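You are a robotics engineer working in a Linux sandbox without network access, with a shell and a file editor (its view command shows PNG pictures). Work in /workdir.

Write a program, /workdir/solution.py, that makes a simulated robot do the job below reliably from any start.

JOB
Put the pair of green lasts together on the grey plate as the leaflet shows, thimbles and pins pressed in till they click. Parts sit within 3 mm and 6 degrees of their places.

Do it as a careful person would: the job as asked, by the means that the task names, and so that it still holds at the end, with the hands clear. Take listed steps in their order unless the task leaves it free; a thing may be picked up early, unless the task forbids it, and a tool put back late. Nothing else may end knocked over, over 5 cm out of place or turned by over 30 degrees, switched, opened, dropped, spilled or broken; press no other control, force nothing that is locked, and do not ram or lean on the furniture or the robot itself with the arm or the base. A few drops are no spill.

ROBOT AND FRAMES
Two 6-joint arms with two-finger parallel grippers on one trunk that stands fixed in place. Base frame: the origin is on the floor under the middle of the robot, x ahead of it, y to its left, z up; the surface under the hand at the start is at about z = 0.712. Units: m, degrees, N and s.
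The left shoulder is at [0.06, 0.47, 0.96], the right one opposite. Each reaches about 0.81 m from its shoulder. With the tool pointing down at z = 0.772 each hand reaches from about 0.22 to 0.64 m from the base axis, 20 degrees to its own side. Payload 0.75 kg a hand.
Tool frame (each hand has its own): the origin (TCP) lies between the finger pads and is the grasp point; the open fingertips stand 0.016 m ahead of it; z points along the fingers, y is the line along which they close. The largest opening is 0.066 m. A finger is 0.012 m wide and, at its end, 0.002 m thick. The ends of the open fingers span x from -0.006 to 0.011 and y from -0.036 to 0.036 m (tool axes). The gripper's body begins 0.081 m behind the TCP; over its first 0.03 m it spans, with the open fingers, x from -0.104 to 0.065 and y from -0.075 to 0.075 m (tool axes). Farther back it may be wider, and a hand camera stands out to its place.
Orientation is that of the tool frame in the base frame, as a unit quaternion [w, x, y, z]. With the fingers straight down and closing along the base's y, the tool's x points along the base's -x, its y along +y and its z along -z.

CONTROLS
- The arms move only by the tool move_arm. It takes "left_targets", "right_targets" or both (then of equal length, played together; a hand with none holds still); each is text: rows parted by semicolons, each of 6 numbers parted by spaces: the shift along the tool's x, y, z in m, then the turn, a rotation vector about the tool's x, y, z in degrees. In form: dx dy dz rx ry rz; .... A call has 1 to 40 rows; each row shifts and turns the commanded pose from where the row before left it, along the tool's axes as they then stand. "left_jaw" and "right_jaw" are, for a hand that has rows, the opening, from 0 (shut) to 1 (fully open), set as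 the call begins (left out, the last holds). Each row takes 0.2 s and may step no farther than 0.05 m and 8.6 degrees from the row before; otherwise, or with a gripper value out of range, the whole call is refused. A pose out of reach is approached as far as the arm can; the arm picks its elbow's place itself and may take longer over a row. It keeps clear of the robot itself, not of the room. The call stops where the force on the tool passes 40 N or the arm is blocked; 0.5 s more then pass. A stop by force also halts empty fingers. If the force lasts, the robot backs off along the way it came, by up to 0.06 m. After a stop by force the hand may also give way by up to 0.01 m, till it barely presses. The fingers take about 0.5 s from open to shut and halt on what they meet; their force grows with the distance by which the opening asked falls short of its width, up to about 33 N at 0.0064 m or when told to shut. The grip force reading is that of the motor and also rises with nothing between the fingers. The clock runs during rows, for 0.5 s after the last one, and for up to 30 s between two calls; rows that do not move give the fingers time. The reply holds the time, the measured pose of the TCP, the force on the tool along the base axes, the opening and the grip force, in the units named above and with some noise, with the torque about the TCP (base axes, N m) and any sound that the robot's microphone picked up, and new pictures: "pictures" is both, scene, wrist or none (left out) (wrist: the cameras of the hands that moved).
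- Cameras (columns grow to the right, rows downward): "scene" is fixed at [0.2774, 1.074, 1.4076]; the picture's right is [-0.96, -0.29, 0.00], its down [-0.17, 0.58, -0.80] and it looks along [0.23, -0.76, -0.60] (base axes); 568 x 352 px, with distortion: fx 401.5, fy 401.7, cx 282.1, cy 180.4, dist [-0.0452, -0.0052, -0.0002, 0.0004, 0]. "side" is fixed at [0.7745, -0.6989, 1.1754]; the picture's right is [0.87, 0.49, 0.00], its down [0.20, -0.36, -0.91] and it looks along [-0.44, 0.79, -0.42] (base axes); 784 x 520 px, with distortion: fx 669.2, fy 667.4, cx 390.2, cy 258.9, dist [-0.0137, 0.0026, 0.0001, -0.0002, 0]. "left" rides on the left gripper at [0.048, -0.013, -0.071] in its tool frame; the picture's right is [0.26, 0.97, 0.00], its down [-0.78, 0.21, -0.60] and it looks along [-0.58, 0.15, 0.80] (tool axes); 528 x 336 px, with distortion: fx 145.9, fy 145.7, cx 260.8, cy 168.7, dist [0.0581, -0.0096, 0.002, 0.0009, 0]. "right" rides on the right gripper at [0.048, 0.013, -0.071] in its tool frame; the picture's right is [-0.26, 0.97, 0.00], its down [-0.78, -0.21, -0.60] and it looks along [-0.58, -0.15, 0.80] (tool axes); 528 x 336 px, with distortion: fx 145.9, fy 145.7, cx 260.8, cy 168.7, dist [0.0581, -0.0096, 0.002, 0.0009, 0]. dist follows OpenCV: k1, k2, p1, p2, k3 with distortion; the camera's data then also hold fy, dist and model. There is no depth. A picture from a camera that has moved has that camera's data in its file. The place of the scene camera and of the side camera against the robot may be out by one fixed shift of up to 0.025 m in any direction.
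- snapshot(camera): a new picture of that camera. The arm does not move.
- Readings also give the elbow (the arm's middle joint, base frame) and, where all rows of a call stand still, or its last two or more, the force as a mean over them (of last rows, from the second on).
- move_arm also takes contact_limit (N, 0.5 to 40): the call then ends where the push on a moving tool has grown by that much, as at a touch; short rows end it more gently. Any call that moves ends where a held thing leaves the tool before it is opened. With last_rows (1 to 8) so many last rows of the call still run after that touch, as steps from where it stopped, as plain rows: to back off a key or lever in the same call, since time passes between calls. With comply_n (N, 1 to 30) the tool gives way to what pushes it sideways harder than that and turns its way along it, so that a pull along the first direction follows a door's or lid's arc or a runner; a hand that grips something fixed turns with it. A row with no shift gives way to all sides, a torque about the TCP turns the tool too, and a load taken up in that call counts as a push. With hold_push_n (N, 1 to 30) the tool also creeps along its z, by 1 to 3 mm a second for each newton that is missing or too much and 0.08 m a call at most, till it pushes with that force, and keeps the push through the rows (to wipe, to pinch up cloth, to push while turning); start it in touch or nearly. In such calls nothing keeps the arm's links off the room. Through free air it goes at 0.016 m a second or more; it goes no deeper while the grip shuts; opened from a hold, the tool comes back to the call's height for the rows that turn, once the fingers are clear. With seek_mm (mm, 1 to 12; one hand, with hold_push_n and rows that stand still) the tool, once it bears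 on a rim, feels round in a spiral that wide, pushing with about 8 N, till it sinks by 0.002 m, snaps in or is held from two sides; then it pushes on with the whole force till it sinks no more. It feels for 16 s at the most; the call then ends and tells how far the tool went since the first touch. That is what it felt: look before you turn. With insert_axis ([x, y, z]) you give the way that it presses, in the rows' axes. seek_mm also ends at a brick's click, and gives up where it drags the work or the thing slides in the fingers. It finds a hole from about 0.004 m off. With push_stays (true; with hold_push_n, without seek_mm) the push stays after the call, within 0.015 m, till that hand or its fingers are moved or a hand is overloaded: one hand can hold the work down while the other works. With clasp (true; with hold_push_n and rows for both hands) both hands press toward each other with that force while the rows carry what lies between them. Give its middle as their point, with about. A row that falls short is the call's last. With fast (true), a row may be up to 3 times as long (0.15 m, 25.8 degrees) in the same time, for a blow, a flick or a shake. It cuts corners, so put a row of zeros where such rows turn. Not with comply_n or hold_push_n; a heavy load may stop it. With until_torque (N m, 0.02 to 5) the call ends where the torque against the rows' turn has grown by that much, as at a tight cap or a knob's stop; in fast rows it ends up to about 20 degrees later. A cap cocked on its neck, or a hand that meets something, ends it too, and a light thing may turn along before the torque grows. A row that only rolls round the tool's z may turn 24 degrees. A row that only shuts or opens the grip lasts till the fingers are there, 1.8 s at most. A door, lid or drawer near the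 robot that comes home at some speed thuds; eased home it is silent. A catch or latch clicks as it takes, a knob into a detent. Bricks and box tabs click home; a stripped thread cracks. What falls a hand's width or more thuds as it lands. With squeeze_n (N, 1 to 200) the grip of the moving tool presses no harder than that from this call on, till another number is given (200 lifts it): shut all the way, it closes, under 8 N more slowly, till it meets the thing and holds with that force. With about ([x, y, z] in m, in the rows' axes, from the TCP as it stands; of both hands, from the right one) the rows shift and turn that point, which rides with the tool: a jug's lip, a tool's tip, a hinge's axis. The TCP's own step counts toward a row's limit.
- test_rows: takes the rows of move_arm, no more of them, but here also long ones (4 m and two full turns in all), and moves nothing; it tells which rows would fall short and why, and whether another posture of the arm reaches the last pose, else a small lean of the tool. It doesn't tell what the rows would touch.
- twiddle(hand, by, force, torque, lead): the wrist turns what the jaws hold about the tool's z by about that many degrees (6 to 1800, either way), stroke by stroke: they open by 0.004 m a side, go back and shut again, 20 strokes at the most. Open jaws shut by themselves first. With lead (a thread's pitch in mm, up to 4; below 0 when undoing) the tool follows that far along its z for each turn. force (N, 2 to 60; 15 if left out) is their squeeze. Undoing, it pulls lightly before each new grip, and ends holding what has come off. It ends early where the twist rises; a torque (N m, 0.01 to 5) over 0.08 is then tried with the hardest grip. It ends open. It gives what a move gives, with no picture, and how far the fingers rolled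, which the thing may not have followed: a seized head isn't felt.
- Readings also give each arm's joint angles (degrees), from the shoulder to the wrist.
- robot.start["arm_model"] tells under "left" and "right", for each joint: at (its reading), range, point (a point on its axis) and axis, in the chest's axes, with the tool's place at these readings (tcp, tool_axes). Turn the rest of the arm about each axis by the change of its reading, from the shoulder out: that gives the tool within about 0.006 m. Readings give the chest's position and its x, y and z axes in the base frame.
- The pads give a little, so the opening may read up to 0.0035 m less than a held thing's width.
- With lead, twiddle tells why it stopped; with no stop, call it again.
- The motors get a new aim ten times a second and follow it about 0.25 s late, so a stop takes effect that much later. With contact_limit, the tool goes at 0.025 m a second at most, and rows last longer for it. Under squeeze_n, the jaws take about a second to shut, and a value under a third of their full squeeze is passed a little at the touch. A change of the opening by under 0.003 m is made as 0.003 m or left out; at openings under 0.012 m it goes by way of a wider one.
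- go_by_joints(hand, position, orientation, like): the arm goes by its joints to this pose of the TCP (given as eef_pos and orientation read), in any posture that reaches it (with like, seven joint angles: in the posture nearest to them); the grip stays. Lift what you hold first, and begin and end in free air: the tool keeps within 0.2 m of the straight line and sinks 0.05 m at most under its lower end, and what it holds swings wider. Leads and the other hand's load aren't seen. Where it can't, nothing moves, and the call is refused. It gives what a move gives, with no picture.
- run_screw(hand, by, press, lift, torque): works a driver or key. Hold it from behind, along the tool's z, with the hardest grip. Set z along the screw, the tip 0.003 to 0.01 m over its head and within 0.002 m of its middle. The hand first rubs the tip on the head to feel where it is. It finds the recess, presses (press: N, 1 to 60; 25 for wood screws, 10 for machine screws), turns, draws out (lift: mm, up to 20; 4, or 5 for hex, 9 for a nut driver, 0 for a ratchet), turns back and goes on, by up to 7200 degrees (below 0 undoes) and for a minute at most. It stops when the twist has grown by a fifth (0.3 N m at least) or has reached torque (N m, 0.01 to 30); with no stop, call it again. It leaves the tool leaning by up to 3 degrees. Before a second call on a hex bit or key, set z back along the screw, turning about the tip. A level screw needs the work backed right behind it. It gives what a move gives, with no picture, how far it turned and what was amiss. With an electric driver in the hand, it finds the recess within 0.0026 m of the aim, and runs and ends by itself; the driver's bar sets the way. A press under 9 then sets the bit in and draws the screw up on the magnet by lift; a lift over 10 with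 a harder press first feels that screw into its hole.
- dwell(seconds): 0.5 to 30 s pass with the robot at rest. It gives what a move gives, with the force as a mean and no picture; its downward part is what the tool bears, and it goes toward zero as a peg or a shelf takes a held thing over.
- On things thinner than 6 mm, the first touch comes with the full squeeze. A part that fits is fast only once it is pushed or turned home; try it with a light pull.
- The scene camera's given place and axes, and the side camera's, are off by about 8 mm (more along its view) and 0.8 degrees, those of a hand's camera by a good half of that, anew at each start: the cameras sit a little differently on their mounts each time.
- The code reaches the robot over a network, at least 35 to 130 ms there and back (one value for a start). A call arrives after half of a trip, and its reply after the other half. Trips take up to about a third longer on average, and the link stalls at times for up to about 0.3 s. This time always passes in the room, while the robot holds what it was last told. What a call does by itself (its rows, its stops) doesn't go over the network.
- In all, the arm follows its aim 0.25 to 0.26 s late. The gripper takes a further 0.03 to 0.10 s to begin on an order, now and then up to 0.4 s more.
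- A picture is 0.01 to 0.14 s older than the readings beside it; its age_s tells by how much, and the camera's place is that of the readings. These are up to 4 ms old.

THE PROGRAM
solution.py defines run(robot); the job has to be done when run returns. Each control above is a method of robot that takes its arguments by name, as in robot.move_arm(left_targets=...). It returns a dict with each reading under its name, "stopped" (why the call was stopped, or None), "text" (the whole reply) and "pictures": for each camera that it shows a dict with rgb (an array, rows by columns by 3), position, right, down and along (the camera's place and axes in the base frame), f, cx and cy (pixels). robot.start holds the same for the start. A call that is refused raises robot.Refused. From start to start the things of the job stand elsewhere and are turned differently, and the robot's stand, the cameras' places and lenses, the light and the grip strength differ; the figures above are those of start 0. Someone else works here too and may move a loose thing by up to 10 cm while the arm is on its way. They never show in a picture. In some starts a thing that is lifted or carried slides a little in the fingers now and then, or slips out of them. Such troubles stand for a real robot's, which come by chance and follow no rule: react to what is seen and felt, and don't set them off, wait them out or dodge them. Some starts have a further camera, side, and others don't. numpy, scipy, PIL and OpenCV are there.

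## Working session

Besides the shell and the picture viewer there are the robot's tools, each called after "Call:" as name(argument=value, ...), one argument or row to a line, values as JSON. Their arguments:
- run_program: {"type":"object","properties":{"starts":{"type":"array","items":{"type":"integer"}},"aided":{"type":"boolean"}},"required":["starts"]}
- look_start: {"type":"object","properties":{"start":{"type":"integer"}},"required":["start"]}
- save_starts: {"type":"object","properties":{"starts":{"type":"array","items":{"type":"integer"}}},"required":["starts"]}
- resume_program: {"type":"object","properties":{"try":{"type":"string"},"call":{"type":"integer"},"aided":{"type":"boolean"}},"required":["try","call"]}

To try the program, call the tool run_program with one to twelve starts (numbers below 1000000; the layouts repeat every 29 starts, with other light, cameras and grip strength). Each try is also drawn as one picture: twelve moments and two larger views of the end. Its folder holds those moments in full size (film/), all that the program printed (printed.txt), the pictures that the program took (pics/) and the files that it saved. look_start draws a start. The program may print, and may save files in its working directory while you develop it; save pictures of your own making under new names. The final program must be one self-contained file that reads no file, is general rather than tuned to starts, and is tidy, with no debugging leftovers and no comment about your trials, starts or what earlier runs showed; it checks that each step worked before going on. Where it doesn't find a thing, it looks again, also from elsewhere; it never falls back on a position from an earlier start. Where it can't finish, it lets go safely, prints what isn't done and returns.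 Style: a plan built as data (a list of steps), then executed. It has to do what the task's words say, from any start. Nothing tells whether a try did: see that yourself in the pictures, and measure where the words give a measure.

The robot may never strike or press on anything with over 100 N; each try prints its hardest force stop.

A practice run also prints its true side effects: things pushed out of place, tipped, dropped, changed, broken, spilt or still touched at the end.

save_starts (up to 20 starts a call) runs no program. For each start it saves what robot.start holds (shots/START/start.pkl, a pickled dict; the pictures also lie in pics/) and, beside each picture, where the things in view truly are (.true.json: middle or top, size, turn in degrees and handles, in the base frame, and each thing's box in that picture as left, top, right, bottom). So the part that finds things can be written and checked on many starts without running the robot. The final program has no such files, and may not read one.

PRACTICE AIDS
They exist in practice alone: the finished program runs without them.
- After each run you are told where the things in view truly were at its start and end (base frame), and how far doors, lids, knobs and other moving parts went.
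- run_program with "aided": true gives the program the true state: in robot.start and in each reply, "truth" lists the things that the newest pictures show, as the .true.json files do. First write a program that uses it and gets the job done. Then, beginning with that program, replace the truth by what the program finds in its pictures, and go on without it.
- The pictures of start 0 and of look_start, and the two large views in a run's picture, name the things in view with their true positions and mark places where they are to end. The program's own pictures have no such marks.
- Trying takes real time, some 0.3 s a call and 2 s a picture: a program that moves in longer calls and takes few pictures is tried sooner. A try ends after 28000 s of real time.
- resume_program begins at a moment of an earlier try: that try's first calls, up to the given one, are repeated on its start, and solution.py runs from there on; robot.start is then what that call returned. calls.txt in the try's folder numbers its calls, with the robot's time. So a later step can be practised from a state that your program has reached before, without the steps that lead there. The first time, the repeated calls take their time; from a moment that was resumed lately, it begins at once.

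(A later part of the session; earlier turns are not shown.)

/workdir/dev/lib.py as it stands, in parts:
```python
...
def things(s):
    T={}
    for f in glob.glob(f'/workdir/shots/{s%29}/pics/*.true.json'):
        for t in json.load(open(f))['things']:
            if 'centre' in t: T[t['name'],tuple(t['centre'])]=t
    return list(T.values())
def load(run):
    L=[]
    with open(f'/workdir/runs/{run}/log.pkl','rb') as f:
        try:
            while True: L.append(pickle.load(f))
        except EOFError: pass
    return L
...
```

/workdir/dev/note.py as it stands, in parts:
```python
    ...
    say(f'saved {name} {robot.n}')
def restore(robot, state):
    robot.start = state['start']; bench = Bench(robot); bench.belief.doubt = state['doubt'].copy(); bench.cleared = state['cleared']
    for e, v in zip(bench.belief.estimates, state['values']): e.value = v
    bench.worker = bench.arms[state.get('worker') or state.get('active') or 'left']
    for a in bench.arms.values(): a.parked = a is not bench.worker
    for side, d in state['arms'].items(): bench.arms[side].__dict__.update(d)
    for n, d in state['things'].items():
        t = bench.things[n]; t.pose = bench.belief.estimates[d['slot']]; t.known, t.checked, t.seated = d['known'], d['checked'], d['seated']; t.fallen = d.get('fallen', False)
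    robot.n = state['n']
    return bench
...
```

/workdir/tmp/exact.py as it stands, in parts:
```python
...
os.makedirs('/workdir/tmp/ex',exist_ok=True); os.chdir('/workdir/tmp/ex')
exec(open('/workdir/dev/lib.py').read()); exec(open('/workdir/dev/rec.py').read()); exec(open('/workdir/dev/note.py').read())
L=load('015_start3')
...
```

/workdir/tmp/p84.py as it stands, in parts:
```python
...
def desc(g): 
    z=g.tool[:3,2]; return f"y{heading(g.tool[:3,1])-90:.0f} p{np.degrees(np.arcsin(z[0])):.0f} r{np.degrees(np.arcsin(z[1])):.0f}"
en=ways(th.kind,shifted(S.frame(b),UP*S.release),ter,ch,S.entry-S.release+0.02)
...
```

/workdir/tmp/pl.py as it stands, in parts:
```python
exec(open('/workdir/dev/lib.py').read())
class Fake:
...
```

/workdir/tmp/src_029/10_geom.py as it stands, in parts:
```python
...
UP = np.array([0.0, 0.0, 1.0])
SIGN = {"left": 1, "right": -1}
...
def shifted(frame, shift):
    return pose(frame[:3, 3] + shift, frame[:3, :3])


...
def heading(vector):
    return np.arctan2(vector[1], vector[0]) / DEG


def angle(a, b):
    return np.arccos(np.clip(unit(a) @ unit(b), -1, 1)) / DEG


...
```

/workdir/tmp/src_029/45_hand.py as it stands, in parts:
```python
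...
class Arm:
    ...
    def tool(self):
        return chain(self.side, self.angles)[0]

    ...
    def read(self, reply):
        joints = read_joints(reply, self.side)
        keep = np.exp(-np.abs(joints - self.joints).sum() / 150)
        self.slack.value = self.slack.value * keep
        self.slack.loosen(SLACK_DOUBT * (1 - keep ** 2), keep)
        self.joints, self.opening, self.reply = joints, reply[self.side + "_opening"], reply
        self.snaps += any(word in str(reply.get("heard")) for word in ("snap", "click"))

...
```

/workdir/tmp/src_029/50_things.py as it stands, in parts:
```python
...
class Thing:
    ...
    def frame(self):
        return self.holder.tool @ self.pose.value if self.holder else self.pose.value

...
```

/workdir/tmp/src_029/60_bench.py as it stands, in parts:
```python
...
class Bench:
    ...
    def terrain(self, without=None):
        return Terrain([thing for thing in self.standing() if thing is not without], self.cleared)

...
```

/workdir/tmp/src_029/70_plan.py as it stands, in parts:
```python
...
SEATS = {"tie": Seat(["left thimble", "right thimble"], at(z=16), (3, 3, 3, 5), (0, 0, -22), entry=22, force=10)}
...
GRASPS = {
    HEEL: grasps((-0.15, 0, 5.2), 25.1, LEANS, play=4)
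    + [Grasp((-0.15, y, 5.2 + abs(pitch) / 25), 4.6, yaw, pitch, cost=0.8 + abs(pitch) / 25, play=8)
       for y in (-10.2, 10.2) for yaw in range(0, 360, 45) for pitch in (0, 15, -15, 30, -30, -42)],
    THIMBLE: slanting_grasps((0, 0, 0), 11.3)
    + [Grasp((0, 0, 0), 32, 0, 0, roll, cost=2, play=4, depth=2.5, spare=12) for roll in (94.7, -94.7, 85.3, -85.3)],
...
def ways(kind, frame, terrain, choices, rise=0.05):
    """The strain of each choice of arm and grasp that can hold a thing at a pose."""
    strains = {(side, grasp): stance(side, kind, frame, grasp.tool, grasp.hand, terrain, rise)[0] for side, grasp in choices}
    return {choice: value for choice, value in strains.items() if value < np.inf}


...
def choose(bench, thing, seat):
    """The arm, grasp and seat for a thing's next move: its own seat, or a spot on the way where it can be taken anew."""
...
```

Call:
run_program(
  starts=[87,88,89,91,99,102,104,105,106,109,113,115],
  aided=true,
)

```text
start 87: the program ran to its end; ended at 1608 s after 893 calls; force stops 0; side effects: none; picture: runs/029_start87/film.png
truly, at the start (base frame, m): heel plate middle [0.535, 0.26, 0.718], turned 24.0 degrees; left last body middle [0.449, 0.161, 0.744], turned 1.0 degrees; left instep block middle [0.445, 0.239, 0.727], turned 3.0 degrees; heel plate middle [0.333, -0.005, 0.718], turned -8.0 degrees; right last body middle [0.422, -0.118, 0.744], turned 1.0 degrees; right instep block middle [0.457, -0.199, 0.727], turned 1.0 degrees; pair tie middle [0.4, 0.308, 0.734], turned -2.0 degrees; steel thimble middle [0.533, -0.179, 0.719], turned 14.0 degrees; brass pin middle [0.437, -0.306, 0.745], turned -101.0 degrees; steel thimble middle [0.324, -0.207, 0.719], turned 143.0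 degrees; brass pin middle [0.48, -0.314, 0.745], turned -101.0 degrees; tie rest middle [0.4, 0.308, 0.723], turned -2.0 degrees; pairing plate middle [0.454, 0.02, 0.727], turned -90.0 degrees; heel strap middle [0.356, 0.404, 0.765], turned to 0.0 degrees (shut 0.0, open 150.0); pin rack middle [0.459, -0.31, 0.723], turned -101.0 degrees; right shoe last middle [0.407, 0.403, 0.748], turned -2.0 degrees
truly, at the end (base frame, m): heel plate middle [0.404, 0.062, 0.728], turned 0.0 degrees; left last body middle [0.455, 0.061, 0.756], turned 0.0 degrees; left instep block middle [0.464, 0.062, 0.771], turned 0.0 degrees; heel plate middle [0.404, -0.024, 0.728], turned 0.0 degrees; right last body middle [0.454, -0.023, 0.756], turned -1.0 degrees; right instep block middle [0.463, -0.024, 0.771], turned 0.0 degrees; pair tie middle [0.414, 0.019, 0.788], turned -91.0 degrees; steel thimble middle [0.414, 0.062, 0.774], turned -169.0 degrees; brass pin middle [0.445, 0.062, 0.772], turned 34.0 degrees; steel thimble middle [0.414, -0.024, 0.774], turned 172.0 degrees; brass pin middle [0.445, -0.024, 0.772], turned 32.0 degrees; heel strap middle [0.356, 0.404, 0.765], turned to 0.0 degrees (shut 0.0, open 150.0); heel strap middle [0.356, 0.485, 0.765], turned to 0.0 degrees (shut 0.0, open 150.0); right shoe last middle [0.407, 0.403, 0.748], turned -2.0 degrees; tie rest middle [0.399, 0.309, 0.723], turned -3.0 degrees; right lasted sandal middle [0.407, 0.401, 0.747], turned -2.0 degrees
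truly, parts that move: heel strap turns from 0 (shut) to 150 (open) degrees: 0 at the start, 0 to 0 on the way, 0 at the end; heel strap turns from 0 (shut) to 150 (open) degrees: 0 at the start, 0 to 0 on the way, 0 at the end; heel strap turns from 0 (shut) to 150 (open) degrees: 0 at the start, 0 to 0 on the way, 0 at the end
To fit the left body: the left body is not where it was

start 88: the program ran to its end; ended at 2013 s after 999 calls; force stops 0; side effects: block rack tipped; picture: runs/029_start88/film.png
truly, at the start (base frame, m): heel plate middle [0.416, 0.197, 0.718], turned 13.0 degrees; left last body middle [0.306, 0.177, 0.744], turned 3.0 degrees; left instep block middle [0.304, 0.252, 0.727], turned 0.0 degrees; heel plate middle [0.242, -0.218, 0.718], turned -160.0 degrees; right last body middle [0.375, -0.129, 0.744], turned 6.0 degrees; right instep block middle [0.324, -0.213, 0.727], turned 1.0 degrees; pair tie middle [0.373, 0.32, 0.734], turned -7.0 degrees; steel thimble middle [0.267, -0.339, 0.719], turned 91.0 degrees; brass pin middle [0.332, -0.275, 0.745], turned -90.0 degrees; steel thimble middle [0.243, -0.124, 0.719], turned -148.0 degrees; brass pin middle [0.376, -0.275, 0.745], turned -90.0 degrees; pairing plate middle [0.354, 0.02, 0.727], turned -90.0 degrees; tie rest middle [0.373, 0.32, 0.723], turned -7.0 degrees; pin rack middle [0.354, -0.275, 0.723], turned -90.0 degrees; heel strap middle [0.256, 0.404, 0.765], turned to 0.0 degrees (shut 0.0, open 150.0); right shoe last middle [0.585, 0.181, 0.749], turned 3.0 degrees
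truly, at the end (base frame, m): heel plate middle [0.304, 0.062, 0.728], turned 0.0 degrees; left last body middle [0.354, 0.062, 0.756], turned 1.0 degrees; left instep block middle [0.363, 0.063, 0.771], turned 1.0 degrees; heel plate middle [0.303, -0.024, 0.728], turned 0.0 degrees; right last body middle [0.354, -0.024, 0.756], turned -1.0 degrees; right instep block middle [0.362, -0.025, 0.771], turned -1.0 degrees; pair tie middle [0.373, 0.32, 0.734], turned -7.0 degrees; steel thimble middle [0.313, -0.024, 0.774], turned -21.0 degrees; brass pin middle [0.338, -0.306, 0.725], turned 36.0 degrees; steel thimble middle [0.314, 0.062, 0.774], turned -144.0 degrees; brass pin middle [0.387, -0.322, 0.717], turned -142.0 degrees; heel strap middle [0.256, 0.404, 0.765], turned to 0.0 degrees (shut 0.0, open 150.0); right shoe last middle [0.307, 0.403, 0.748], turned -2.0 degrees; heel strap middle [0.256, 0.485, 0.765], turned to 0.0 degrees (shut 0.0, open 150.0); right lasted sandal middle [0.307, 0.401, 0.747], turned -2.0 degrees; left shoe last middle [0.307, 0.484, 0.748], turned 0.0 degrees
truly, parts that move: heel strap turns from 0 (shut) to 150 (open) degrees: 0 at the start, 0 to 0 on the way, 0 at the end; heel strap turns from 0 (shut) to 150 (open) degrees: 0 at the start, 0 to 0 on the way, 0 at the end; heel strap turns from 0 (shut) to 150 (open) degrees: 0 at the start, 0 to 0 on the way, 0 at the end
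To fit the left body: the left body is not where it was
To fit the left pin: the left pin does not go in
To fit the left pin: the left pin is not in sight
To fit the left pin: the left pin is not in sight
To fit the left pin: the left pin is not in sight
To fit the left pin: the left pin is not in sight
To fit the left pin: the left pin is not in sight
To fit the left pin: the left pin is not in sight
To fit the left pin: the left pin is not in sight
To fit the left pin: the left pin is not in sight
Not done: fit the left pin
Not done: press the left pin
Not done: fit the right pin
Not done: press the right pin
Not done: fit the tie

start 89: the program ran to its end; ended at 1754 s after 815 calls; force stops 0; side effects: block instep right on the floor; picture: runs/029_start89/film.png
truly, at the start (base frame, m): heel plate middle [0.432, 0.351, 0.718], turned -136.0 degrees; left last body middle [0.442, 0.272, 0.744], turned -6.0 degrees; left instep block middle [0.347, 0.371, 0.727], turned 10.0 degrees; heel plate middle [0.383, -0.284, 0.718], turned 112.0 degrees; right last body middle [0.486, -0.062, 0.743], turned 95.0 degrees; right instep block middle [0.395, -0.085, 0.727], turned 14.0 degrees; pair tie middle [0.466, 0.409, 0.734], turned 5.0 degrees; steel thimble middle [0.485, -0.239, 0.719], turned -80.0 degrees; brass pin middle [0.451, -0.18, 0.745], turned -85.0 degrees; steel thimble middle [0.373, -0.01, 0.719], turned 120.0 degrees; brass pin middle [0.494, -0.177, 0.745], turned -85.0 degrees; heel strap middle [0.356, 0.504, 0.765], turned to 0.0 degrees (shut 0.0, open 150.0); tie rest middle [0.466, 0.409, 0.723], turned 5.0 degrees; right shoe last middle [0.407, 0.503, 0.748], turned -2.0 degrees; right lasted sandal middle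 [0.407, 0.501, 0.747], turned -2.0 degrees; heel strap middle [0.356, 0.585, 0.765], turned to 0.0 degrees (shut 0.0, open 150.0)
truly, at the end (base frame, m): left last body middle [0.453, 0.162, 0.756], turned 0.0 degrees; left instep block middle [0.462, 0.163, 0.771], turned 0.0 degrees; heel plate middle [0.405, 0.077, 0.728], turned 0.0 degrees; right last body middle [0.456, 0.078, 0.756], turned -1.0 degrees; right instep block middle [0.223, -0.021, 0.056], turned -97.0 degrees; pair tie middle [0.466, 0.409, 0.734], turned 5.0 degrees; steel thimble middle [0.415, 0.077, 0.774], turned -149.0 degrees; brass pin middle [0.451, -0.18, 0.745], turned -85.0 degrees; steel thimble middle [0.413, 0.163, 0.774], turned -164.0 degrees; brass pin middle [0.494, -0.177, 0.745], turned -85.0 degrees; heel strap middle [0.356, 0.504, 0.765], turned to 0.0 degrees (shut 0.0, open 150.0); right shoe last middle [0.407, 0.503, 0.748], turned -2.0 degrees; heel strap middle [0.356, 0.585, 0.765], turned to 0.0 degrees (shut 0.0, open 150.0); right lasted sandal middle [0.407, 0.501, 0.747], turned -2.0 degrees; tie rest middle [0.466, 0.409, 0.723], turned 5.0 degrees; left shoe last middle [0.407, 0.584, 0.748], turned 0.0 degrees
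truly, parts that move: heel strap turns from 0 (shut) to 150 (open) degrees: 0 at the start, 0 to 0 on the way, 0 at the end; heel strap turns from 0 (shut) to 150 (open) degrees: 0 at the start, 0 to 0 on the way, 0 at the end; heel strap turns from 0 (shut) to 150 (open) degrees: 0 at the start, 0 to 0 on the way, 0 at the end
To fit the right body: the right body is not seen in its place
To fit the right block: the right arm was stopped: stopped in row 8 (right hand): the held thing left the tool; the commanded pose is now the measured one
To fit the right block: the right block is not in sight
To fit the right block: the right block is not in sight
To fit the right block: the right block is not in sight
To fit the right block: the right block is not in sight
To fit the right block: the right block is not in sight
To fit the right block: the right block is not in sight
To fit the right block: the right block is not in sight
To fit the right block: the right block is not in sight
Not done: fit the right block
Not done: fit the left pin
Not done: press the left pin
Not done: fit the right pin
Not done: press the right pin
Not done: fit the tie

start 91: the program ran to its end; ended at 1125 s after 531 calls; force stops 0; side effects: none; picture: runs/029_start91/film.png
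truly, at the start (base frame, m): heel plate middle [0.37, 0.257, 0.718], turned -9.0 degrees; left last body middle [0.301, 0.176, 0.744], turned 4.0 degrees; left instep block middle [0.295, 0.276, 0.727], turned 18.0 degrees; heel plate middle [0.265, -0.109, 0.718], turned 165.0 degrees; right last body middle [0.389, -0.143, 0.743], turned -1.0 degrees; right instep block middle [0.424, -0.38, 0.727], turned -14.0 degrees; pair tie middle [0.415, 0.331, 0.734], turned 0.0 degrees; steel thimble middle [0.251, -0.21, 0.719], turned 169.0 degrees; brass pin middle [0.332, -0.275, 0.745], turned -90.0 degrees; steel thimble middle [0.35, -0.219, 0.719], turned 159.0 degrees; brass pin middle [0.376, -0.275, 0.745], turned -90.0 degrees; pin rack middle [0.354, -0.275, 0.723], turned -90.0 degrees; pairing plate middle [0.354, 0.02, 0.727], turned -90.0 degrees; right insole middle [0.58, -0.23, 0.72], turned 0.0 degrees; sandal upper middle [0.59, -0.07, 0.723], its own corners [[0.538, -0.157, 0.719], [0.665, -0.119, 0.719], [0.665, -0.021, 0.719], [0.523, 0.017, 0.719]], 100% lying open; tie rest middle [0.415, 0.331, 0.723], turned 0.0 degrees
truly, at the end (base frame, m): heel plate middle [0.303, 0.063, 0.728], turned 1.0 degrees; left last body middle [0.354, 0.062, 0.756], turned 1.0 degrees; left instep block middle [0.295, 0.276, 0.727], turned 18.0 degrees; heel plate middle [0.304, -0.024, 0.728], turned 0.0 degrees; right last body middle [0.354, -0.023, 0.756], turned 0.0 degrees; right instep block middle [0.424, -0.38, 0.727], turned -14.0 degrees; pair tie middle [0.415, 0.331, 0.734], turned 0.0 degrees; steel thimble middle [0.313, 0.062, 0.774], turned -52.0 degrees; brass pin middle [0.332, -0.275, 0.745], turned -90.0 degrees; steel thimble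 middle [0.313, -0.024, 0.774], turned -76.0 degrees; brass pin middle [0.376, -0.275, 0.745], turned -90.0 degrees; heel strap middle [0.256, 0.404, 0.765], turned to 0.0 degrees (shut 0.0, open 150.0); right shoe last middle [0.307, 0.403, 0.748], turned -2.0 degrees; heel strap middle [0.256, 0.485, 0.765], turned to 0.0 degrees (shut 0.0, open 150.0); right lasted sandal middle [0.307, 0.401, 0.747], turned -2.0 degrees; left shoe last middle [0.307, 0.484, 0.748], turned 0.0 degrees
truly, parts that move: heel strap turns from 0 (shut) to 150 (open) degrees: 0 at the start, 0 to 0 on the way, 0 at the end; heel strap turns from 0 (shut) to 150 (open) degrees: 0 at the start, 0 to 0 on the way, 0 at the end; heel strap turns from 0 (shut) to 150 (open) degrees: 0 at the start, 0 to 0 on the way, 0 at the end
To fit the left block: there is no way to move the left block
To fit the left block: there is no way to move the left block
To fit the left block: there is no way to move the left block
To fit the left block: there is no way to move the left block
To fit the left block: there is no way to move the left block
To fit the left block: there is no way to move the left block
To fit the left block: there is no way to move the left block
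To fit the left block: there is no way to move the left block
To fit the left block: there is no way to move the left block
Not done: fit the left block
Not done: fit the right block
Not done: fit the left pin
Not done: press the left pin
Not done: fit the right pin
Not done: press the right pin
Not done: fit the tie

start 99: the program ran to its end; ended at 1582 s after 852 calls; force stops 0; side effects: none; picture: runs/029_start99/film.png
truly, at the start (base frame, m): heel plate middle [0.451, 0.31, 0.718], turned 93.0 degrees; left last body middle [0.414, 0.22, 0.744], turned -12.0 degrees; left instep block middle [0.287, 0.326, 0.727], turned -108.0 degrees; heel plate middle [0.504, -0.194, 0.718], turned 10.0 degrees; right last body middle [0.402, -0.074, 0.744], turned -3.0 degrees; right instep block middle [0.421, -0.174, 0.727], turned 14.0 degrees; pair tie middle [0.448, 0.368, 0.734], turned 4.0 degrees; steel thimble middle [0.39, -0.334, 0.719], turned -92.0 degrees; brass pin middle [0.347, -0.242, 0.745], turned -89.0 degrees; steel thimble middle [0.319, -0.332, 0.719], turned 119.0 degrees; brass pin middle [0.391, -0.241, 0.745], turned -89.0 degrees; pairing plate middle [0.404, 0.07, 0.727], turned -90.0 degrees; heel strap middle [0.306, 0.454, 0.765], turned to 0.0 degrees (shut 0.0, open 150.0); tie rest middle [0.448, 0.368, 0.723], turned 4.0 degrees; right shoe last middle [0.357, 0.453, 0.748], turned -2.0 degrees; pin rack middle [0.369, -0.242, 0.723], turned -89.0 degrees
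truly, at the end (base frame, m): heel plate middle [0.353, 0.112, 0.728], turned 0.0 degrees; left last body middle [0.404, 0.11, 0.756], turned -1.0 degrees; left instep block middle [0.413, 0.111, 0.771], turned 0.0 degrees; heel plate middle [0.353, 0.027, 0.728], turned 2.0 degrees; right last body middle [0.403, 0.029, 0.756], turned 2.0 degrees; right instep block middle [0.412, 0.028, 0.771], turned 2.0 degrees; pair tie middle [0.363, 0.069, 0.788], turned -91.0 degrees; steel thimble middle [0.364, 0.112, 0.774], turned -120.0 degrees; brass pin middle [0.394, 0.028, 0.772], turned 162.0 degrees; steel thimble middle [0.363, 0.027, 0.774], turned -41.0 degrees; brass pin middle [0.395, 0.111, 0.772], turned 170.0 degrees; heel strap middle [0.306, 0.454, 0.765], turned to 0.0 degrees (shut 0.0, open 150.0); right shoe last middle [0.357, 0.453, 0.748], turned -2.0 degrees; heel strap middle [0.306, 0.535, 0.765], turned to 0.0 degrees (shut 0.0, open 150.0); right lasted sandal middle [0.357, 0.451, 0.747], turned -2.0 degrees; pin rack middle [0.368, -0.242, 0.723], turned -90.0 degrees
truly, parts that move: heel strap turns from 0 (shut) to 150 (open) degrees: 0 at the start, 0 to 0 on the way, 0 at the end; heel strap turns from 0 (shut) to 150 (open) degrees: 0 at the start, 0 to 0 on the way, 0 at the end; heel strap turns from 0 (shut) to 150 (open) degrees: 0 at the start, 0 to 0 on the way, 0 at the end

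start 102: the program ran to its end; ended at 1586 s after 868 calls; force stops 0; side effects: none; picture: runs/029_start102/film.png
truly, at the start (base frame, m): heel plate middle [0.428, 0.351, 0.718], turned 121.0 degrees; left last body middle [0.416, 0.269, 0.744], turned 1.0 degrees; left instep block middle [0.351, 0.349, 0.727], turned 9.0 degrees; heel plate middle [0.273, -0.074, 0.718], turned -51.0 degrees; right last body middle [0.404, -0.031, 0.744], turned 0.0 degrees; right instep block middle [0.406, -0.113, 0.727], turned 14.0 degrees; pair tie middle [0.409, 0.421, 0.734], turned 13.0 degrees; steel thimble middle [0.331, -0.127, 0.719], turned 122.0 degrees; brass pin middle [0.4, -0.188, 0.745], turned -100.0 degrees; steel thimble middle [0.411, -0.278, 0.719], turned -141.0 degrees; brass pin middle [0.443, -0.195, 0.745], turned -100.0 degrees; tie rest middle [0.409, 0.421, 0.723], turned 13.0 degrees; heel strap middle [0.306, 0.504, 0.765], turned to 0.0 degrees (shut 0.0, open 150.0); right shoe last middle [0.357, 0.503, 0.748], turned -2.0 degrees; right lasted sandal middle [0.357, 0.501, 0.747], turned -2.0 degrees; pin rack middle [0.422, -0.191, 0.723], turned -100.0 degrees
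truly, at the end (base frame, m): left last body middle [0.403, 0.162, 0.756], turned 0.0 degrees; left instep block middle [0.412, 0.163, 0.771], turned 1.0 degrees; heel plate middle [0.353, 0.077, 0.728], turned 2.0 degrees; right last body middle [0.403, 0.08, 0.755], turned 2.0 degrees; right instep block middle [0.412, 0.079, 0.771], turned 3.0 degrees; pair tie middle [0.362, 0.119, 0.788], turned -90.0 degrees; steel thimble middle [0.363, 0.163, 0.774], turned -92.0 degrees; brass pin middle [0.394, 0.163, 0.772], turned 20.0 degrees; steel thimble middle [0.362, 0.077, 0.774], turned -81.0 degrees; brass pin middle [0.393, 0.079, 0.772], turned -162.0 degrees; heel strap middle [0.306, 0.504, 0.765], turned to 0.0 degrees (shut 0.0, open 150.0); right shoe last middle [0.357, 0.503, 0.748], turned -2.0 degrees; tie rest middle [0.407, 0.421, 0.723], turned 13.0 degrees; right lasted sandal middle [0.357, 0.501, 0.747], turned -2.0 degrees; heel strap middle [0.306, 0.585, 0.765], turned to 0.0 degrees (shut 0.0, open 150.0); left shoe last middle [0.357, 0.584, 0.748], turned 0.0 degrees
truly, parts that move: heel strap turns from 0 (shut) to 150 (open) degrees: 0 at the start, 0 to 0 on the way, 0 at the end; heel strap turns from 0 (shut) to 150 (open) degrees: 0 at the start, 0 to 0 on the way, 0 at the end; heel strap turns from 0 (shut) to 150 (open) degrees: 0 at the start, 0 to 0 on the way, 0 at the end

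start 104: the program ran to its end; ended at 1712 s after 1031 calls; force stops 0; side effects: none; picture: runs/029_start104/film.png
truly, at the start (base frame, m): heel plate middle [0.346, 0.215, 0.718], turned -91.0 degrees; left last body middle [0.483, 0.233, 0.743], turned 160.0 degrees; left instep block middle [0.348, 0.335, 0.727], turned 1.0 degrees; heel plate middle [0.379, -0.19, 0.718], turned -74.0 degrees; right last body middle [0.396, -0.084, 0.743], turned -179.0 degrees; right instep block middle [0.387, -0.325, 0.727], turned -89.0 degrees; pair tie middle [0.455, 0.354, 0.734], turned 17.0 degrees; steel thimble middle [0.515, -0.136, 0.719], turned 156.0 degrees; brass pin middle [0.416, -0.251, 0.745], turned -93.0 degrees; steel thimble middle [0.524, -0.065, 0.719], turned -155.0 degrees; brass pin middle [0.46, -0.254, 0.745], turned -93.0 degrees; pairing plate middle [0.454, 0.07, 0.727], turned -90.0 degrees; tie rest middle [0.455, 0.354, 0.723], turned 17.0 degrees; pin rack middle [0.438, -0.252, 0.723], turned -93.0 degrees; heel strap middle [0.356, 0.454, 0.765], turned to 0.0 degrees (shut 0.0, open 150.0); right shoe last middle [0.407, 0.453, 0.748], turned -2.0 degrees
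truly, at the end (base frame, m): heel plate middle [0.404, 0.114, 0.728], turned -1.0 degrees; left last body middle [0.454, 0.112, 0.756], turned -1.0 degrees; left instep block middle [0.464, 0.112, 0.771], turned -2.0 degrees; heel plate middle [0.403, 0.026, 0.728], turned 0.0 degrees; right last body middle [0.453, 0.027, 0.756], turned 0.0 degrees; right instep block middle [0.463, 0.026, 0.771], turned -1.0 degrees; pair tie middle [0.413, 0.07, 0.788], turned -91.0 degrees; steel thimble middle [0.412, 0.027, 0.774], turned -137.0 degrees; brass pin middle [0.445, 0.113, 0.772], turned 31.0 degrees; steel thimble middle [0.414, 0.113, 0.774], turned -135.0 degrees; brass pin middle [0.444, 0.027, 0.772], turned -169.0 degrees; heel strap middle [0.356, 0.454, 0.765], turned to 0.0 degrees (shut 0.0, open 150.0); right shoe last middle [0.407, 0.453, 0.748], turned -2.0 degrees; heel strap middle [0.356, 0.535, 0.765], turned to 0.0 degrees (shut 0.0, open 150.0); right lasted sandal middle [0.407, 0.451, 0.747], turned -2.0 degrees; tie rest middle [0.455, 0.356, 0.723], turned 17.0 degrees
truly, parts that move: heel strap turns from 0 (shut) to 150 (open) degrees: 0 at the start, 0 to 0 on the way, 0 at the end; heel strap turns from 0 (shut) to 150 (open) degrees: 0 at the start, 0 to 0 on the way, 0 at the end; heel strap turns from 0 (shut) to 150 (open) degrees: 0 at the start, 0 to 0 on the way, 0 at the end; heel strap turns from 0 (shut) to 150 (open) degrees: 0 at the start, 0 to 0 on the way, 0 at the end
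To tuck the right heel plate: the right heel plate is not seen in its place

start 105: the program ran to its end; ended at 1866 s after 1032 calls; force stops 1, the hardest at 44 N; side effects: none; picture: runs/029_start105/film.png
truly, at the start (base frame, m): heel plate middle [0.51, 0.161, 0.718], turned 27.0 degrees; left last body middle [0.465, 0.08, 0.744], turned -1.0 degrees; left instep block middle [0.423, 0.161, 0.727], turned 5.0 degrees; heel plate middle [0.546, -0.319, 0.718], turned 34.0 degrees; right last body middle [0.475, -0.225, 0.744], turned 2.0 degrees; right instep block middle [0.424, -0.31, 0.727], turned 22.0 degrees; pair tie middle [0.488, 0.224, 0.734], turned 4.0 degrees; steel thimble middle [0.34, -0.358, 0.719], turned -91.0 degrees; brass pin middle [0.432, -0.375, 0.745], turned -90.0 degrees; steel thimble middle [0.573, -0.449, 0.719], turned 180.0 degrees; brass pin middle [0.476, -0.375, 0.745], turned -90.0 degrees; tie rest middle [0.488, 0.224, 0.723], turned 4.0 degrees; pairing plate middle [0.454, -0.08, 0.727], turned -90.0 degrees; heel strap middle [0.356, 0.304, 0.765], turned to 0.0 degrees (shut 0.0, open 150.0); right shoe last middle [0.407, 0.303, 0.748], turned -2.0 degrees; right lasted sandal middle [0.407, 0.301, 0.747], turned -2.0 degrees
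truly, at the end (base frame, m): left last body middle [0.453, -0.041, 0.755], turned -3.0 degrees; left instep block middle [0.462, -0.04, 0.771], turned -4.0 degrees; heel plate middle [0.403, -0.123, 0.728], turned -2.0 degrees; right last body middle [0.453, -0.124, 0.755], turned -2.0 degrees; right instep block middle [0.462, -0.126, 0.771], turned -2.0 degrees; pair tie middle [0.412, -0.081, 0.788], turned -90.0 degrees; steel thimble middle [0.412, -0.038, 0.774], turned -115.0 degrees; brass pin middle [0.443, -0.04, 0.772], turned 87.0 degrees; steel thimble middle [0.412, -0.124, 0.774], turned 104.0 degrees; brass pin middle [0.443, -0.125, 0.772], turned 66.0 degrees; heel strap middle [0.356, 0.385, 0.765], turned to 0.0 degrees (shut 0.0, open 150.0); heel strap middle [0.356, 0.304, 0.765], turned to 0.0 degrees (shut 0.0, open 150.0); heel strap middle [0.349, 0.49, 0.765], turned to 0.0 degrees (shut 0.0, open 150.0); left shoe last middle [0.407, 0.384, 0.748], turned 0.0 degrees; right shoe last middle [0.407, 0.303, 0.748], turned -2.0 degrees; left lasted sandal middle [0.407, 0.386, 0.747], turned 0.0 degrees
truly, parts that move: heel strap turns from 0 (shut) to 150 (open) degrees: 0 at the start, 0 to 0 on the way, 0 at the end; heel strap turns from 0 (shut) to 150 (open) degrees: 0 at the start, 0 to 0 on the way, 0 at the end; heel strap turns from 0 (shut) to 150 (open) degrees: 0 at the start, 0 to 0 on the way, 0 at the end; heel strap turns from 0 (shut) to 150 (open) degrees: 0 at the start, 0 to 0 on the way, 0 at the end
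To fit the left block: the left block does not go in
While recovering: the right arm was stopped: stopped in row 1 (right hand): the force on the tool passed its limit at 44 N (the readings are from after the stop); the commanded pose is now the measured one

start 106: the program ran to its end; ended at 2785 s after 1423 calls; force stops 0; side effects: none; picture: runs/029_start106/film.png
truly, at the start (base frame, m): heel plate middle [0.372, 0.283, 0.718], turned -16.0 degrees; left last body middle [0.259, 0.213, 0.743], turned 180.0 degrees; left instep block middle [0.266, 0.294, 0.727], turned 4.0 degrees; heel plate middle [0.213, -0.294, 0.718], turned -66.0 degrees; right last body middle [0.323, -0.075, 0.744], turned -2.0 degrees; right instep block middle [0.212, -0.161, 0.727], turned 17.0 degrees; pair tie middle [0.271, 0.381, 0.734], turned 1.0 degrees; steel thimble middle [0.349, -0.323, 0.719], turned 113.0 degrees; brass pin middle [0.282, -0.225, 0.745], turned -90.0 degrees; steel thimble middle [0.378, -0.27, 0.719], turned -158.0 degrees; brass pin middle [0.326, -0.225, 0.745], turned -90.0 degrees; right shoe last middle [0.536, 0.231, 0.749], turned 3.0 degrees; left shoe last middle [0.54, 0.139, 0.749], turned -3.0 degrees; tie rest middle [0.271, 0.381, 0.723], turned 1.0 degrees; pairing plate middle [0.304, 0.07, 0.727], turned -90.0 degrees; right shoe last middle [0.257, 0.453, 0.748], turned -2.0 degrees
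truly, at the end (base frame, m): heel plate middle [0.253, 0.112, 0.728], turned -1.0 degrees; left last body middle [0.303, 0.11, 0.755], turned -2.0 degrees; left instep block middle [0.313, 0.111, 0.771], turned -1.0 degrees; heel plate middle [0.253, 0.026, 0.728], turned 0.0 degrees; right last body middle [0.303, 0.026, 0.755], turned -1.0 degrees; right instep block middle [0.312, 0.025, 0.771], turned 0.0 degrees; pair tie middle [0.263, 0.068, 0.788], turned -90.0 degrees; steel thimble middle [0.263, 0.026, 0.774], turned -74.0 degrees; brass pin middle [0.294, 0.111, 0.772], turned 164.0 degrees; steel thimble middle [0.263, 0.112, 0.774], turned -59.0 degrees; brass pin middle [0.294, 0.025, 0.772], turned 91.0 degrees; heel strap middle [0.206, 0.454, 0.765], turned to 0.0 degrees (shut 0.0, open 150.0); right shoe last middle [0.257, 0.453, 0.748], turned -2.0 degrees; tie rest middle [0.271, 0.381, 0.723], turned 1.0 degrees; right lasted sandal middle [0.257, 0.451, 0.747], turned -2.0 degrees; heel strap middle [0.206, 0.535, 0.765], turned to 0.0 degrees (shut 0.0, open 150.0)
truly, parts that move: heel strap turns from 0 (shut) to 150 (open) degrees: 0 at the start, 0 to 0 on the way, 0 at the end; heel strap turns from 0 (shut) to 150 (open) degrees: 0 at the start, 0 to 0 on the way, 0 at the end; heel strap turns from 0 (shut) to 150 (open) degrees: 0 at the start, 0 to 0 on the way, 0 at the end
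To fit the left pin: the left pin is not where it was

start 109: the program ran to its end; ended at 2014 s after 1053 calls; force stops 0; side effects: none; picture: runs/029_start109/film.png
truly, at the start (base frame, m): heel plate middle [0.446, 0.148, 0.718], turned 67.0 degrees; left last body middle [0.431, 0.067, 0.744], turned 3.0 degrees; left instep block middle [0.362, 0.158, 0.727], turned -1.0 degrees; heel plate middle [0.291, -0.272, 0.718], turned -81.0 degrees; right last body middle [0.426, -0.23, 0.744], turned 6.0 degrees; right instep block middle [0.406, -0.314, 0.727], turned 10.0 degrees; pair tie middle [0.395, 0.219, 0.734], turned -8.0 degrees; steel thimble middle [0.428, -0.43, 0.719], turned 134.0 degrees; brass pin middle [0.382, -0.375, 0.745], turned -90.0 degrees; steel thimble middle [0.324, -0.451, 0.719], turned 147.0 degrees; brass pin middle [0.426, -0.375, 0.745], turned -90.0 degrees; pin rack middle [0.404, -0.375, 0.723], turned -90.0 degrees; tie rest middle [0.395, 0.219, 0.723], turned -8.0 degrees; pairing plate middle [0.404, -0.08, 0.727], turned -90.0 degrees; heel strap middle [0.306, 0.304, 0.765], turned to 0.0 degrees (shut 0.0, open 150.0); right shoe last middle [0.357, 0.303, 0.748], turned -2.0 degrees
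truly, at the end (base frame, m): heel plate middle [0.353, -0.038, 0.728], turned -1.0 degrees; left last body middle [0.403, -0.039, 0.755], turned -1.0 degrees; left instep block middle [0.412, -0.038, 0.771], turned -1.0 degrees; heel plate middle [0.353, -0.123, 0.728], turned 0.0 degrees; right last body middle [0.403, -0.123, 0.756], turned 0.0 degrees; right instep block middle [0.412, -0.124, 0.771], turned 0.0 degrees; pair tie middle [0.362, -0.081, 0.788], turned 90.0 degrees; steel thimble middle [0.362, -0.038, 0.774], turned -137.0 degrees; brass pin middle [0.393, -0.038, 0.772], turned 176.0 degrees; steel thimble middle [0.362, -0.124, 0.774], turned -18.0 degrees; brass pin middle [0.393, -0.124, 0.772], turned 114.0 degrees; heel strap middle [0.306, 0.385, 0.765], turned to 0.0 degrees (shut 0.0, open 150.0); heel strap middle [0.306, 0.304, 0.765], turned to 0.0 degrees (shut 0.0, open 150.0); heel strap middle [0.299, 0.491, 0.765], turned to 0.0 degrees (shut 0.0, open 150.0); left shoe last middle [0.357, 0.384, 0.748], turned 0.0 degrees; right shoe last middle [0.357, 0.303, 0.748], turned -2.0 degrees
truly, parts that move: heel strap turns from 0 (shut) to 150 (open) degrees: 0 at the start, 0 to 0 on the way, 0 at the end; heel strap turns from 0 (shut) to 150 (open) degrees: 0 at the start, 0 to 0 on the way, 0 at the end; heel strap turns from 0 (shut) to 150 (open) degrees: 0 at the start, 0 to 0 on the way, 0 at the end; heel strap turns from 0 (shut) to 150 (open) degrees: 0 at the start, 0 to 0 on the way, 0 at the end

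start 113: the program ran to its end; ended at 1496 s after 706 calls; force stops 0; side effects: none; picture: runs/029_start113/film.png
truly, at the start (base frame, m): heel plate middle [0.603, 0.13, 0.718], turned 95.0 degrees; left last body middle [0.48, 0.066, 0.744], turned 5.0 degrees; left instep block middle [0.509, 0.153, 0.727], turned 15.0 degrees; heel plate middle [0.372, -0.157, 0.718], turned 46.0 degrees; right last body middle [0.48, -0.267, 0.744], turned -14.0 degrees; right instep block middle [0.568, -0.506, 0.727], turned -176.0 degrees; pair tie middle [0.529, 0.223, 0.734], turned -9.0 degrees; steel thimble middle [0.603, -0.251, 0.719], turned -131.0 degrees; brass pin middle [0.468, -0.361, 0.745], turned -98.0 degrees; steel thimble middle [0.497, -0.449, 0.719], turned -87.0 degrees; brass pin middle [0.511, -0.367, 0.745], turned -98.0 degrees; heel strap middle [0.406, 0.304, 0.765], turned to 0.0 degrees (shut 0.0, open 150.0); right shoe last middle [0.457, 0.303, 0.748], turned -2.0 degrees; tie rest middle [0.529, 0.223, 0.723], turned -9.0 degrees; right lasted sandal middle [0.457, 0.301, 0.747], turned -2.0 degrees; heel strap middle [0.406, 0.385, 0.765], turned to 0.0 degrees (shut 0.0, open 150.0)
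truly, at the end (base frame, m): heel plate middle [0.453, -0.037, 0.728], turned -1.0 degrees; left last body middle [0.503, -0.039, 0.756], turned -1.0 degrees; left instep block middle [0.509, 0.153, 0.727], turned 15.0 degrees; heel plate middle [0.454, -0.124, 0.728], turned -1.0 degrees; right last body middle [0.505, -0.123, 0.756], turned 0.0 degrees; right instep block middle [0.568, -0.506, 0.727], turned -176.0 degrees; pair tie middle [0.529, 0.223, 0.734], turned -9.0 degrees; steel thimble middle [0.463, -0.038, 0.774], turned -75.0 degrees; brass pin middle [0.468, -0.361, 0.745], turned -98.0 degrees; steel thimble middle [0.464, -0.124, 0.774], turned -139.0 degrees; brass pin middle [0.511, -0.367, 0.745], turned -98.0 degrees; heel strap middle [0.406, 0.385, 0.765], turned to 0.0 degrees (shut 0.0, open 150.0); heel strap middle [0.406, 0.304, 0.765], turned to 0.0 degrees (shut 0.0, open 150.0); heel strap middle [0.399, 0.49, 0.765], turned to 0.0 degrees (shut 0.0, open 150.0); left shoe last middle [0.457, 0.384, 0.748], turned 0.0 degrees; right shoe last middle [0.457, 0.303, 0.748], turned -2.0 degrees
truly, parts that move: heel strap turns from 0 (shut) to 150 (open) degrees: 0 at the start, 0 to 0 on the way, 0 at the end; heel strap turns from 0 (shut) to 150 (open) degrees: 0 at the start, 0 to 0 on the way, 0 at the end; heel strap turns from 0 (shut) to 150 (open) degrees: 0 at the start, 0 to 0 on the way, 0 at the end; heel strap turns from 0 (shut) to 150 (open) degrees: 0 at the start, 0 to 0 on the way, 0 at the end
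To fit the right body: the right body does not lie as it seemed to
To fit the right body: the right body does not lie as it seemed to
To fit the left block: there is no way to move the left block
To fit the left block: there is no way to move the left block
To fit the left block: there is no way to move the left block
To fit the left block: there is no way to move the left block
To fit the left block: there is no way to move the left block
To fit the left block: there is no way to move the left block
To fit the left block: there is no way to move the left block
To fit the left block: there is no way to move the left block
To fit the left block: there is no way to move the left block
Not done: fit the left block
Not done: fit the right block
Not done: fit the left pin
Not done: press the left pin
Not done: fit the right pin
Not done: press the right pin
Not done: fit the tie

start 115: the program ran to its end; ended at 1534 s after 835 calls; force stops 0; side effects: none; picture: runs/029_start115/film.png
truly, at the start (base frame, m): heel plate middle [0.598, 0.285, 0.718], turned -134.0 degrees; left last body middle [0.543, 0.179, 0.743], turned 180.0 degrees; left instep block middle [0.373, 0.252, 0.727], turned 80.0 degrees; heel plate middle [0.6, -0.349, 0.718], turned 44.0 degrees; right last body middle [0.523, -0.127, 0.743], turned -3.0 degrees; right instep block middle [0.437, -0.204, 0.727], turned 173.0 degrees; pair tie middle [0.503, 0.3, 0.734], turned 30.0 degrees; steel thimble middle [0.458, -0.36, 0.719], turned -113.0 degrees; brass pin middle [0.468, -0.281, 0.745], turned -86.0 degrees; steel thimble middle [0.537, -0.35, 0.719], turned -174.0 degrees; brass pin middle [0.512, -0.278, 0.745], turned -86.0 degrees; pairing plate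 middle [0.504, 0.02, 0.727], turned -90.0 degrees; tie rest middle [0.503, 0.3, 0.723], turned 30.0 degrees; heel strap middle [0.406, 0.404, 0.765], turned to 0.0 degrees (shut 0.0, open 150.0); right shoe last middle [0.457, 0.403, 0.748], turned -2.0 degrees; right lasted sandal middle [0.457, 0.401, 0.747], turned -2.0 degrees
truly, at the end (base frame, m): heel plate middle [0.453, 0.062, 0.728], turned -1.0 degrees; left last body middle [0.503, 0.061, 0.756], turned -1.0 degrees; left instep block middle [0.512, 0.062, 0.771], turned 0.0 degrees; heel plate middle [0.453, -0.023, 0.728], turned 0.0 degrees; right last body middle [0.503, -0.023, 0.756], turned -1.0 degrees; right instep block middle [0.512, -0.023, 0.771], turned -1.0 degrees; pair tie middle [0.463, 0.019, 0.788], turned 90.0 degrees; steel thimble middle [0.463, -0.023, 0.774], turned -147.0 degrees; brass pin middle [0.494, -0.023, 0.772], turned 32.0 degrees; steel thimble middle [0.463, 0.063, 0.774], turned -154.0 degrees; brass pin middle [0.494, 0.062, 0.773], turned -149.0 degrees; heel strap middle [0.406, 0.404, 0.765], turned to 0.0 degrees (shut 0.0, open 150.0); heel strap middle [0.406, 0.485, 0.765], turned to 0.0 degrees (shut 0.0, open 150.0); right shoe last middle [0.457, 0.403, 0.748], turned -2.0 degrees; right lasted sandal middle [0.457, 0.401, 0.747], turned -2.0 degrees; left shoe last middle [0.457, 0.484, 0.748], turned 0.0 degrees
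truly, parts that move: heel strap turns from 0 (shut) to 150 (open) degrees: 0 at the start, 0 to 0 on the way, 0 at the end; heel strap turns from 0 (shut) to 150 (open) degrees: 0 at the start, 0 to 0 on the way, 0 at the end; heel strap turns from 0 (shut) to 150 (open) degrees: 0 at the start, 0 to 0 on the way, 0 at the end; heel strap turns from 0 (shut) to 150 (open) degrees: 0 at the start, 0 to 0 on the way, 0 at the end
```

```bash
cd /workdir && for r in 91 113; do echo "#### $r"; tail -22 runs/029_start$r/notes.txt | head -8 | cut -c1-200; done; echo; echo '### 88'; sed -n '/saved 13/,$p' runs/029_start88/notes.txt | cut -c1-200 | head -60; echo '### 89';  sed -n '/saved 12/,$p' runs/029_start89/notes.txt | cut -c1-200 | head -24
```

```text
#### 91
 460 press          r op 8.2 F [-4 -7  1] d -0.4 -0.2 -3.5 | -0.1 0.0 0.1  T [313 -24 775] y-76 t0 est [310.4 -23.7 776.1] y130 t1
 464 ** heard snap stopped None
 465 pressed 1      r op 8.2 F [ 0 -1 15] d 0.3 -0.7 -0.1 | -0.3 0.2 -0.0  T [313 -23 774] y-76 t0 est [310.4 -23.7 776.1] y130 t1
saved 11 466
     inspect left block mark 0.77 at [284. 273. 711.]
!!!! there is no way to move the left block
     inspect left block mark 0.77 at [284. 273. 711.]
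!!!! there is no way to move the left block
#### 113
 636 press          r op 7.4 F [2 1 1] d -0.3 -0.2 -6.8 | 0.5 -0.5 -0.1  T [ 464 -124  775] y-137 t0 est [ 467.7 -118.4  777.2] y61 t1
 639 ** heard snap stopped None
 640 pressed 1      r op 6.2 F [-5 -5 15] d -0.1 -1.5 0.2 | 0.4 -0.4 -0.2  T [ 464 -123  774] y-139 t1 est [ 467.7 -118.4  777.2] y61 t1
saved 11 641
     inspect left block mark 0.75 at [500. 155. 709.]
!!!! there is no way to move the left block
     inspect left block mark 0.76 at [500. 156. 709.]
!!!! there is no way to move the left block

### 88
saved 13 638
     inspect left pin mark 0.72 at [ 371. -275.  760.]
 642 == left pin cost -1.4 seat r op 66.1 F [ 0 -1  2]  T [ 376 -275  745] y-90 t0 est [ 371.1 -274.9  745.7] y1 t1
 651 at grasp       r op 25.9 F [0 1 2] d -0.1 -0.7 0.3 | -0.3 0.4 0.1  T [ 376 -275  745] y-90 t0 est [ 371.9 -274.9  745.7] y1 t1
 661 lifted         r op 11.5 F [-1  0 -4] d -0.3 0.5 -0.5 | -0.3 -0.5 0.1  T [ 376 -275  785] y-90 t0 est [ 371.1 -275.5  784.8] y1 t1
 674 hover [1 1]    r op 11.5 F [4 8 0] d 4.0 8.7 -4.6 | 9.3 -4.4 0.1  T [342  59 824] y166 t8 est [336.6  59.9 825.3] y-103 t10
 690 hover [1 1]    r op 11.5 F [2 2 3] d 9.6 8.7 -0.8 | 10.2 -10.8 0.7  T [341  60 820] y151 t13 est [335.1  60.4 821. ] y-118 t15
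 707 hover [1 1]    r op 11.5 F [0 1 2] d 7.4 14.2 -2.4 | 13.0 -7.2 0.5  T [340  58 823] y169 t14 est [334.4  57.6 822.7] y-101 t15
!!!! the left pin does not go in
 722 hover [1 1]    r op 11.5 F [2 1 2] d 0.8 0.7 0.2 | -0.0 -0.6 0.0  T [ 376 -280  768] y-163 t11 est [ 371.3 -275.6  767.5] y-74 t0
 730 down           r op 11.5 F [-2  2 14] d -1.3 -2.2 -16.4 | -0.1 0.4 0.1  T [ 377 -278  763] y-162 t14 est [ 373.  -272.7  762.1] y-74 t1
 733 hover [1 1]    r op 11.5 F [-1 -1 -6] d -3.9 -1.0 -1.2 | -0.1 0.4 0.4  T [ 380 -279  769] y-163 t14 est [ 375.6 -273.9  768.9] y-75 t1
 740 hover [1 1]    r op 11.5 F [ 4  4 -2] d 0.2 0.0 -0.1 | 0.1 0.0 0.1  T [ 376 -280  768] y-162 t14 est [ 371.7 -274.8  767.8] y-76 t1
 747 down           r op 11.5 F [1 1 3] d 1.4 -0.0 0.9 | 0.4 -0.1 -0.4  T [ 376 -286  748] y-166 t30 est [ 370.5 -274.6  744.9] y-75 t1
     inspect left pin mark 0.35 at [ 371. -297.  759.]
!!!! the left pin is not in sight
!!!! the left pin is not in sight
!!!! the left pin is not in sight
!!!! the left pin is not in sight
!!!! the left pin is not in sight
!!!! the left pin is not in sight
!!!! the left pin is not in sight
!!!! the left pin is not in sight
### 89
saved 12 535
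     inspect right block mark 0.79 at [381. -93. 712.]
 541 == right block cost 3.4 relay r op 66.0 F [-5 -7  0]  T [395 -85 727] y14 t0 est [388.9 -92.7 727.7] y12 t0
 554 at grasp       r op 57.3 F [-3 -2 16] d -0.4 -0.7 1.6 | -0.1 0.3 0.1  T [395 -85 727] y14 t0 est [388.5 -92.6 727.8] y12 t0
 559 lifted         r op 44.4 F [ 6  6 -5] d -0.4 -0.1 -1.6 | -0.1 -0.5 -0.1  T [395 -86 748] y14 t0 est [388.4 -93.1 748.2] y12 t0
 560 ** heard thud stopped stopped in row 8 (right hand): the held thing left the tool; the commanded pose is now the measured one
!!!! the right arm was stopped: stopped in row 8 (right hand): the held thing left the tool; the commanded pose is now the measured one
     inspect right block mark 0.17 at [ 397. -160.  712.]
!!!! the right block is not in sight
!!!! the right block is not in sight
!!!! the right block is not in sight
!!!! the right block is not in sight
!!!! the right block is not in sight
!!!! the right block is not in sight
!!!! the right block is not in sight
!!!! the right block is not in sight
```

```bash
cd /workdir && cat > tmp/st.py <<'E'
# helpers: restore a bench from a saved state
exec(open('/workdir/dev/lib.py').read())
_n=open('/workdir/dev/note.py').read(); exec(_n[_n.index('def restore'):_n.index("FITS =")])
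def say(*a): print(*a)
def note(*a): pass
class Fake: pass
def bench_of(run,k): return restore(Fake(),pickle.load(open(f'/workdir/runs/{run}/state_{k}.pkl','rb')))
def desc(g):
    z=g.tool[:3,2]; return f"y{heading(g.tool[:3,1])-90:.0f} p{np.degrees(np.arcsin(z[0])):.0f} r{np.degrees(np.arcsin(z[1])):.0f}"
E
cat > tmp/p91.py <<'E'
exec(open('/workdir/tmp/st.py').read())
for run in ('029_start91','029_start113'):
    b=bench_of(run,11); th=b.things['left block']; S=SEATS['left block']; ter=b.terrain(without=th); ch=list(itertools.product(SIGN,GRASPS[th.kind]))
    print(run,{n:np.round(t.middle*1e3).astype(int).tolist() for n,t in b.things.items() if t.known})
    en=ways(th.kind,shifted(S.frame(b),UP*S.release),ter,ch,S.entry-S.release+0.02); st=ways(th.kind,th.frame,ter,ch)
    print(len(st),len(en),th.frame[:3,3],angle(th.frame[:3,2],UP), S.frame(b)[:3,3], angle(S.frame(b)[:3,2],UP))
    try: print(choose(b,th,S)[:2],th.cost)
    except Setback as e: print(e)
E
python3 tmp/p91.py
```

```text
029_start91 {'plate': [352, 20, 727], 'rack': [353, -277, 722], 'tie': [412, 332, 734], 'rest': [411, 331, 723], 'left body': [351, 64, 755], 'left block': [290, 278, 726], 'left heel plate': [300, 64, 729], 'left thimble': [310, 63, 774], 'left pin': [329, -276, 746], 'right body': [351, -23, 756], 'right block': [421, -383, 727], 'right heel plate': [302, -23, 728], 'right thimble': [310, -24, 775], 'right pin': [374, -277, 746]}
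0 121 [0.28 0.27 0.71] 1.0992237593357883 [0.35 0.06 0.76] 0.46098223268622435
there is no way to move the left block
029_start113 {'plate': [507, -75, 727], 'rack': [496, -358, 723], 'tie': [527, 229, 731], 'rest': [525, 224, 723], 'left body': [505, -31, 755], 'left block': [507, 161, 725], 'left heel plate': [455, -31, 729], 'left thimble': [465, -31, 774], 'left pin': [474, -357, 746], 'right body': [509, -117, 756], 'right block': [578, -499, 728], 'right heel plate': [457, -117, 729], 'right thimble': [468, -119, 775], 'right pin': [517, -361, 747]}
0 46 [0.5  0.16 0.71] 1.176860455459922 [ 0.51 -0.03  0.76] 0.5271726366411473
there is no way to move the left block
```

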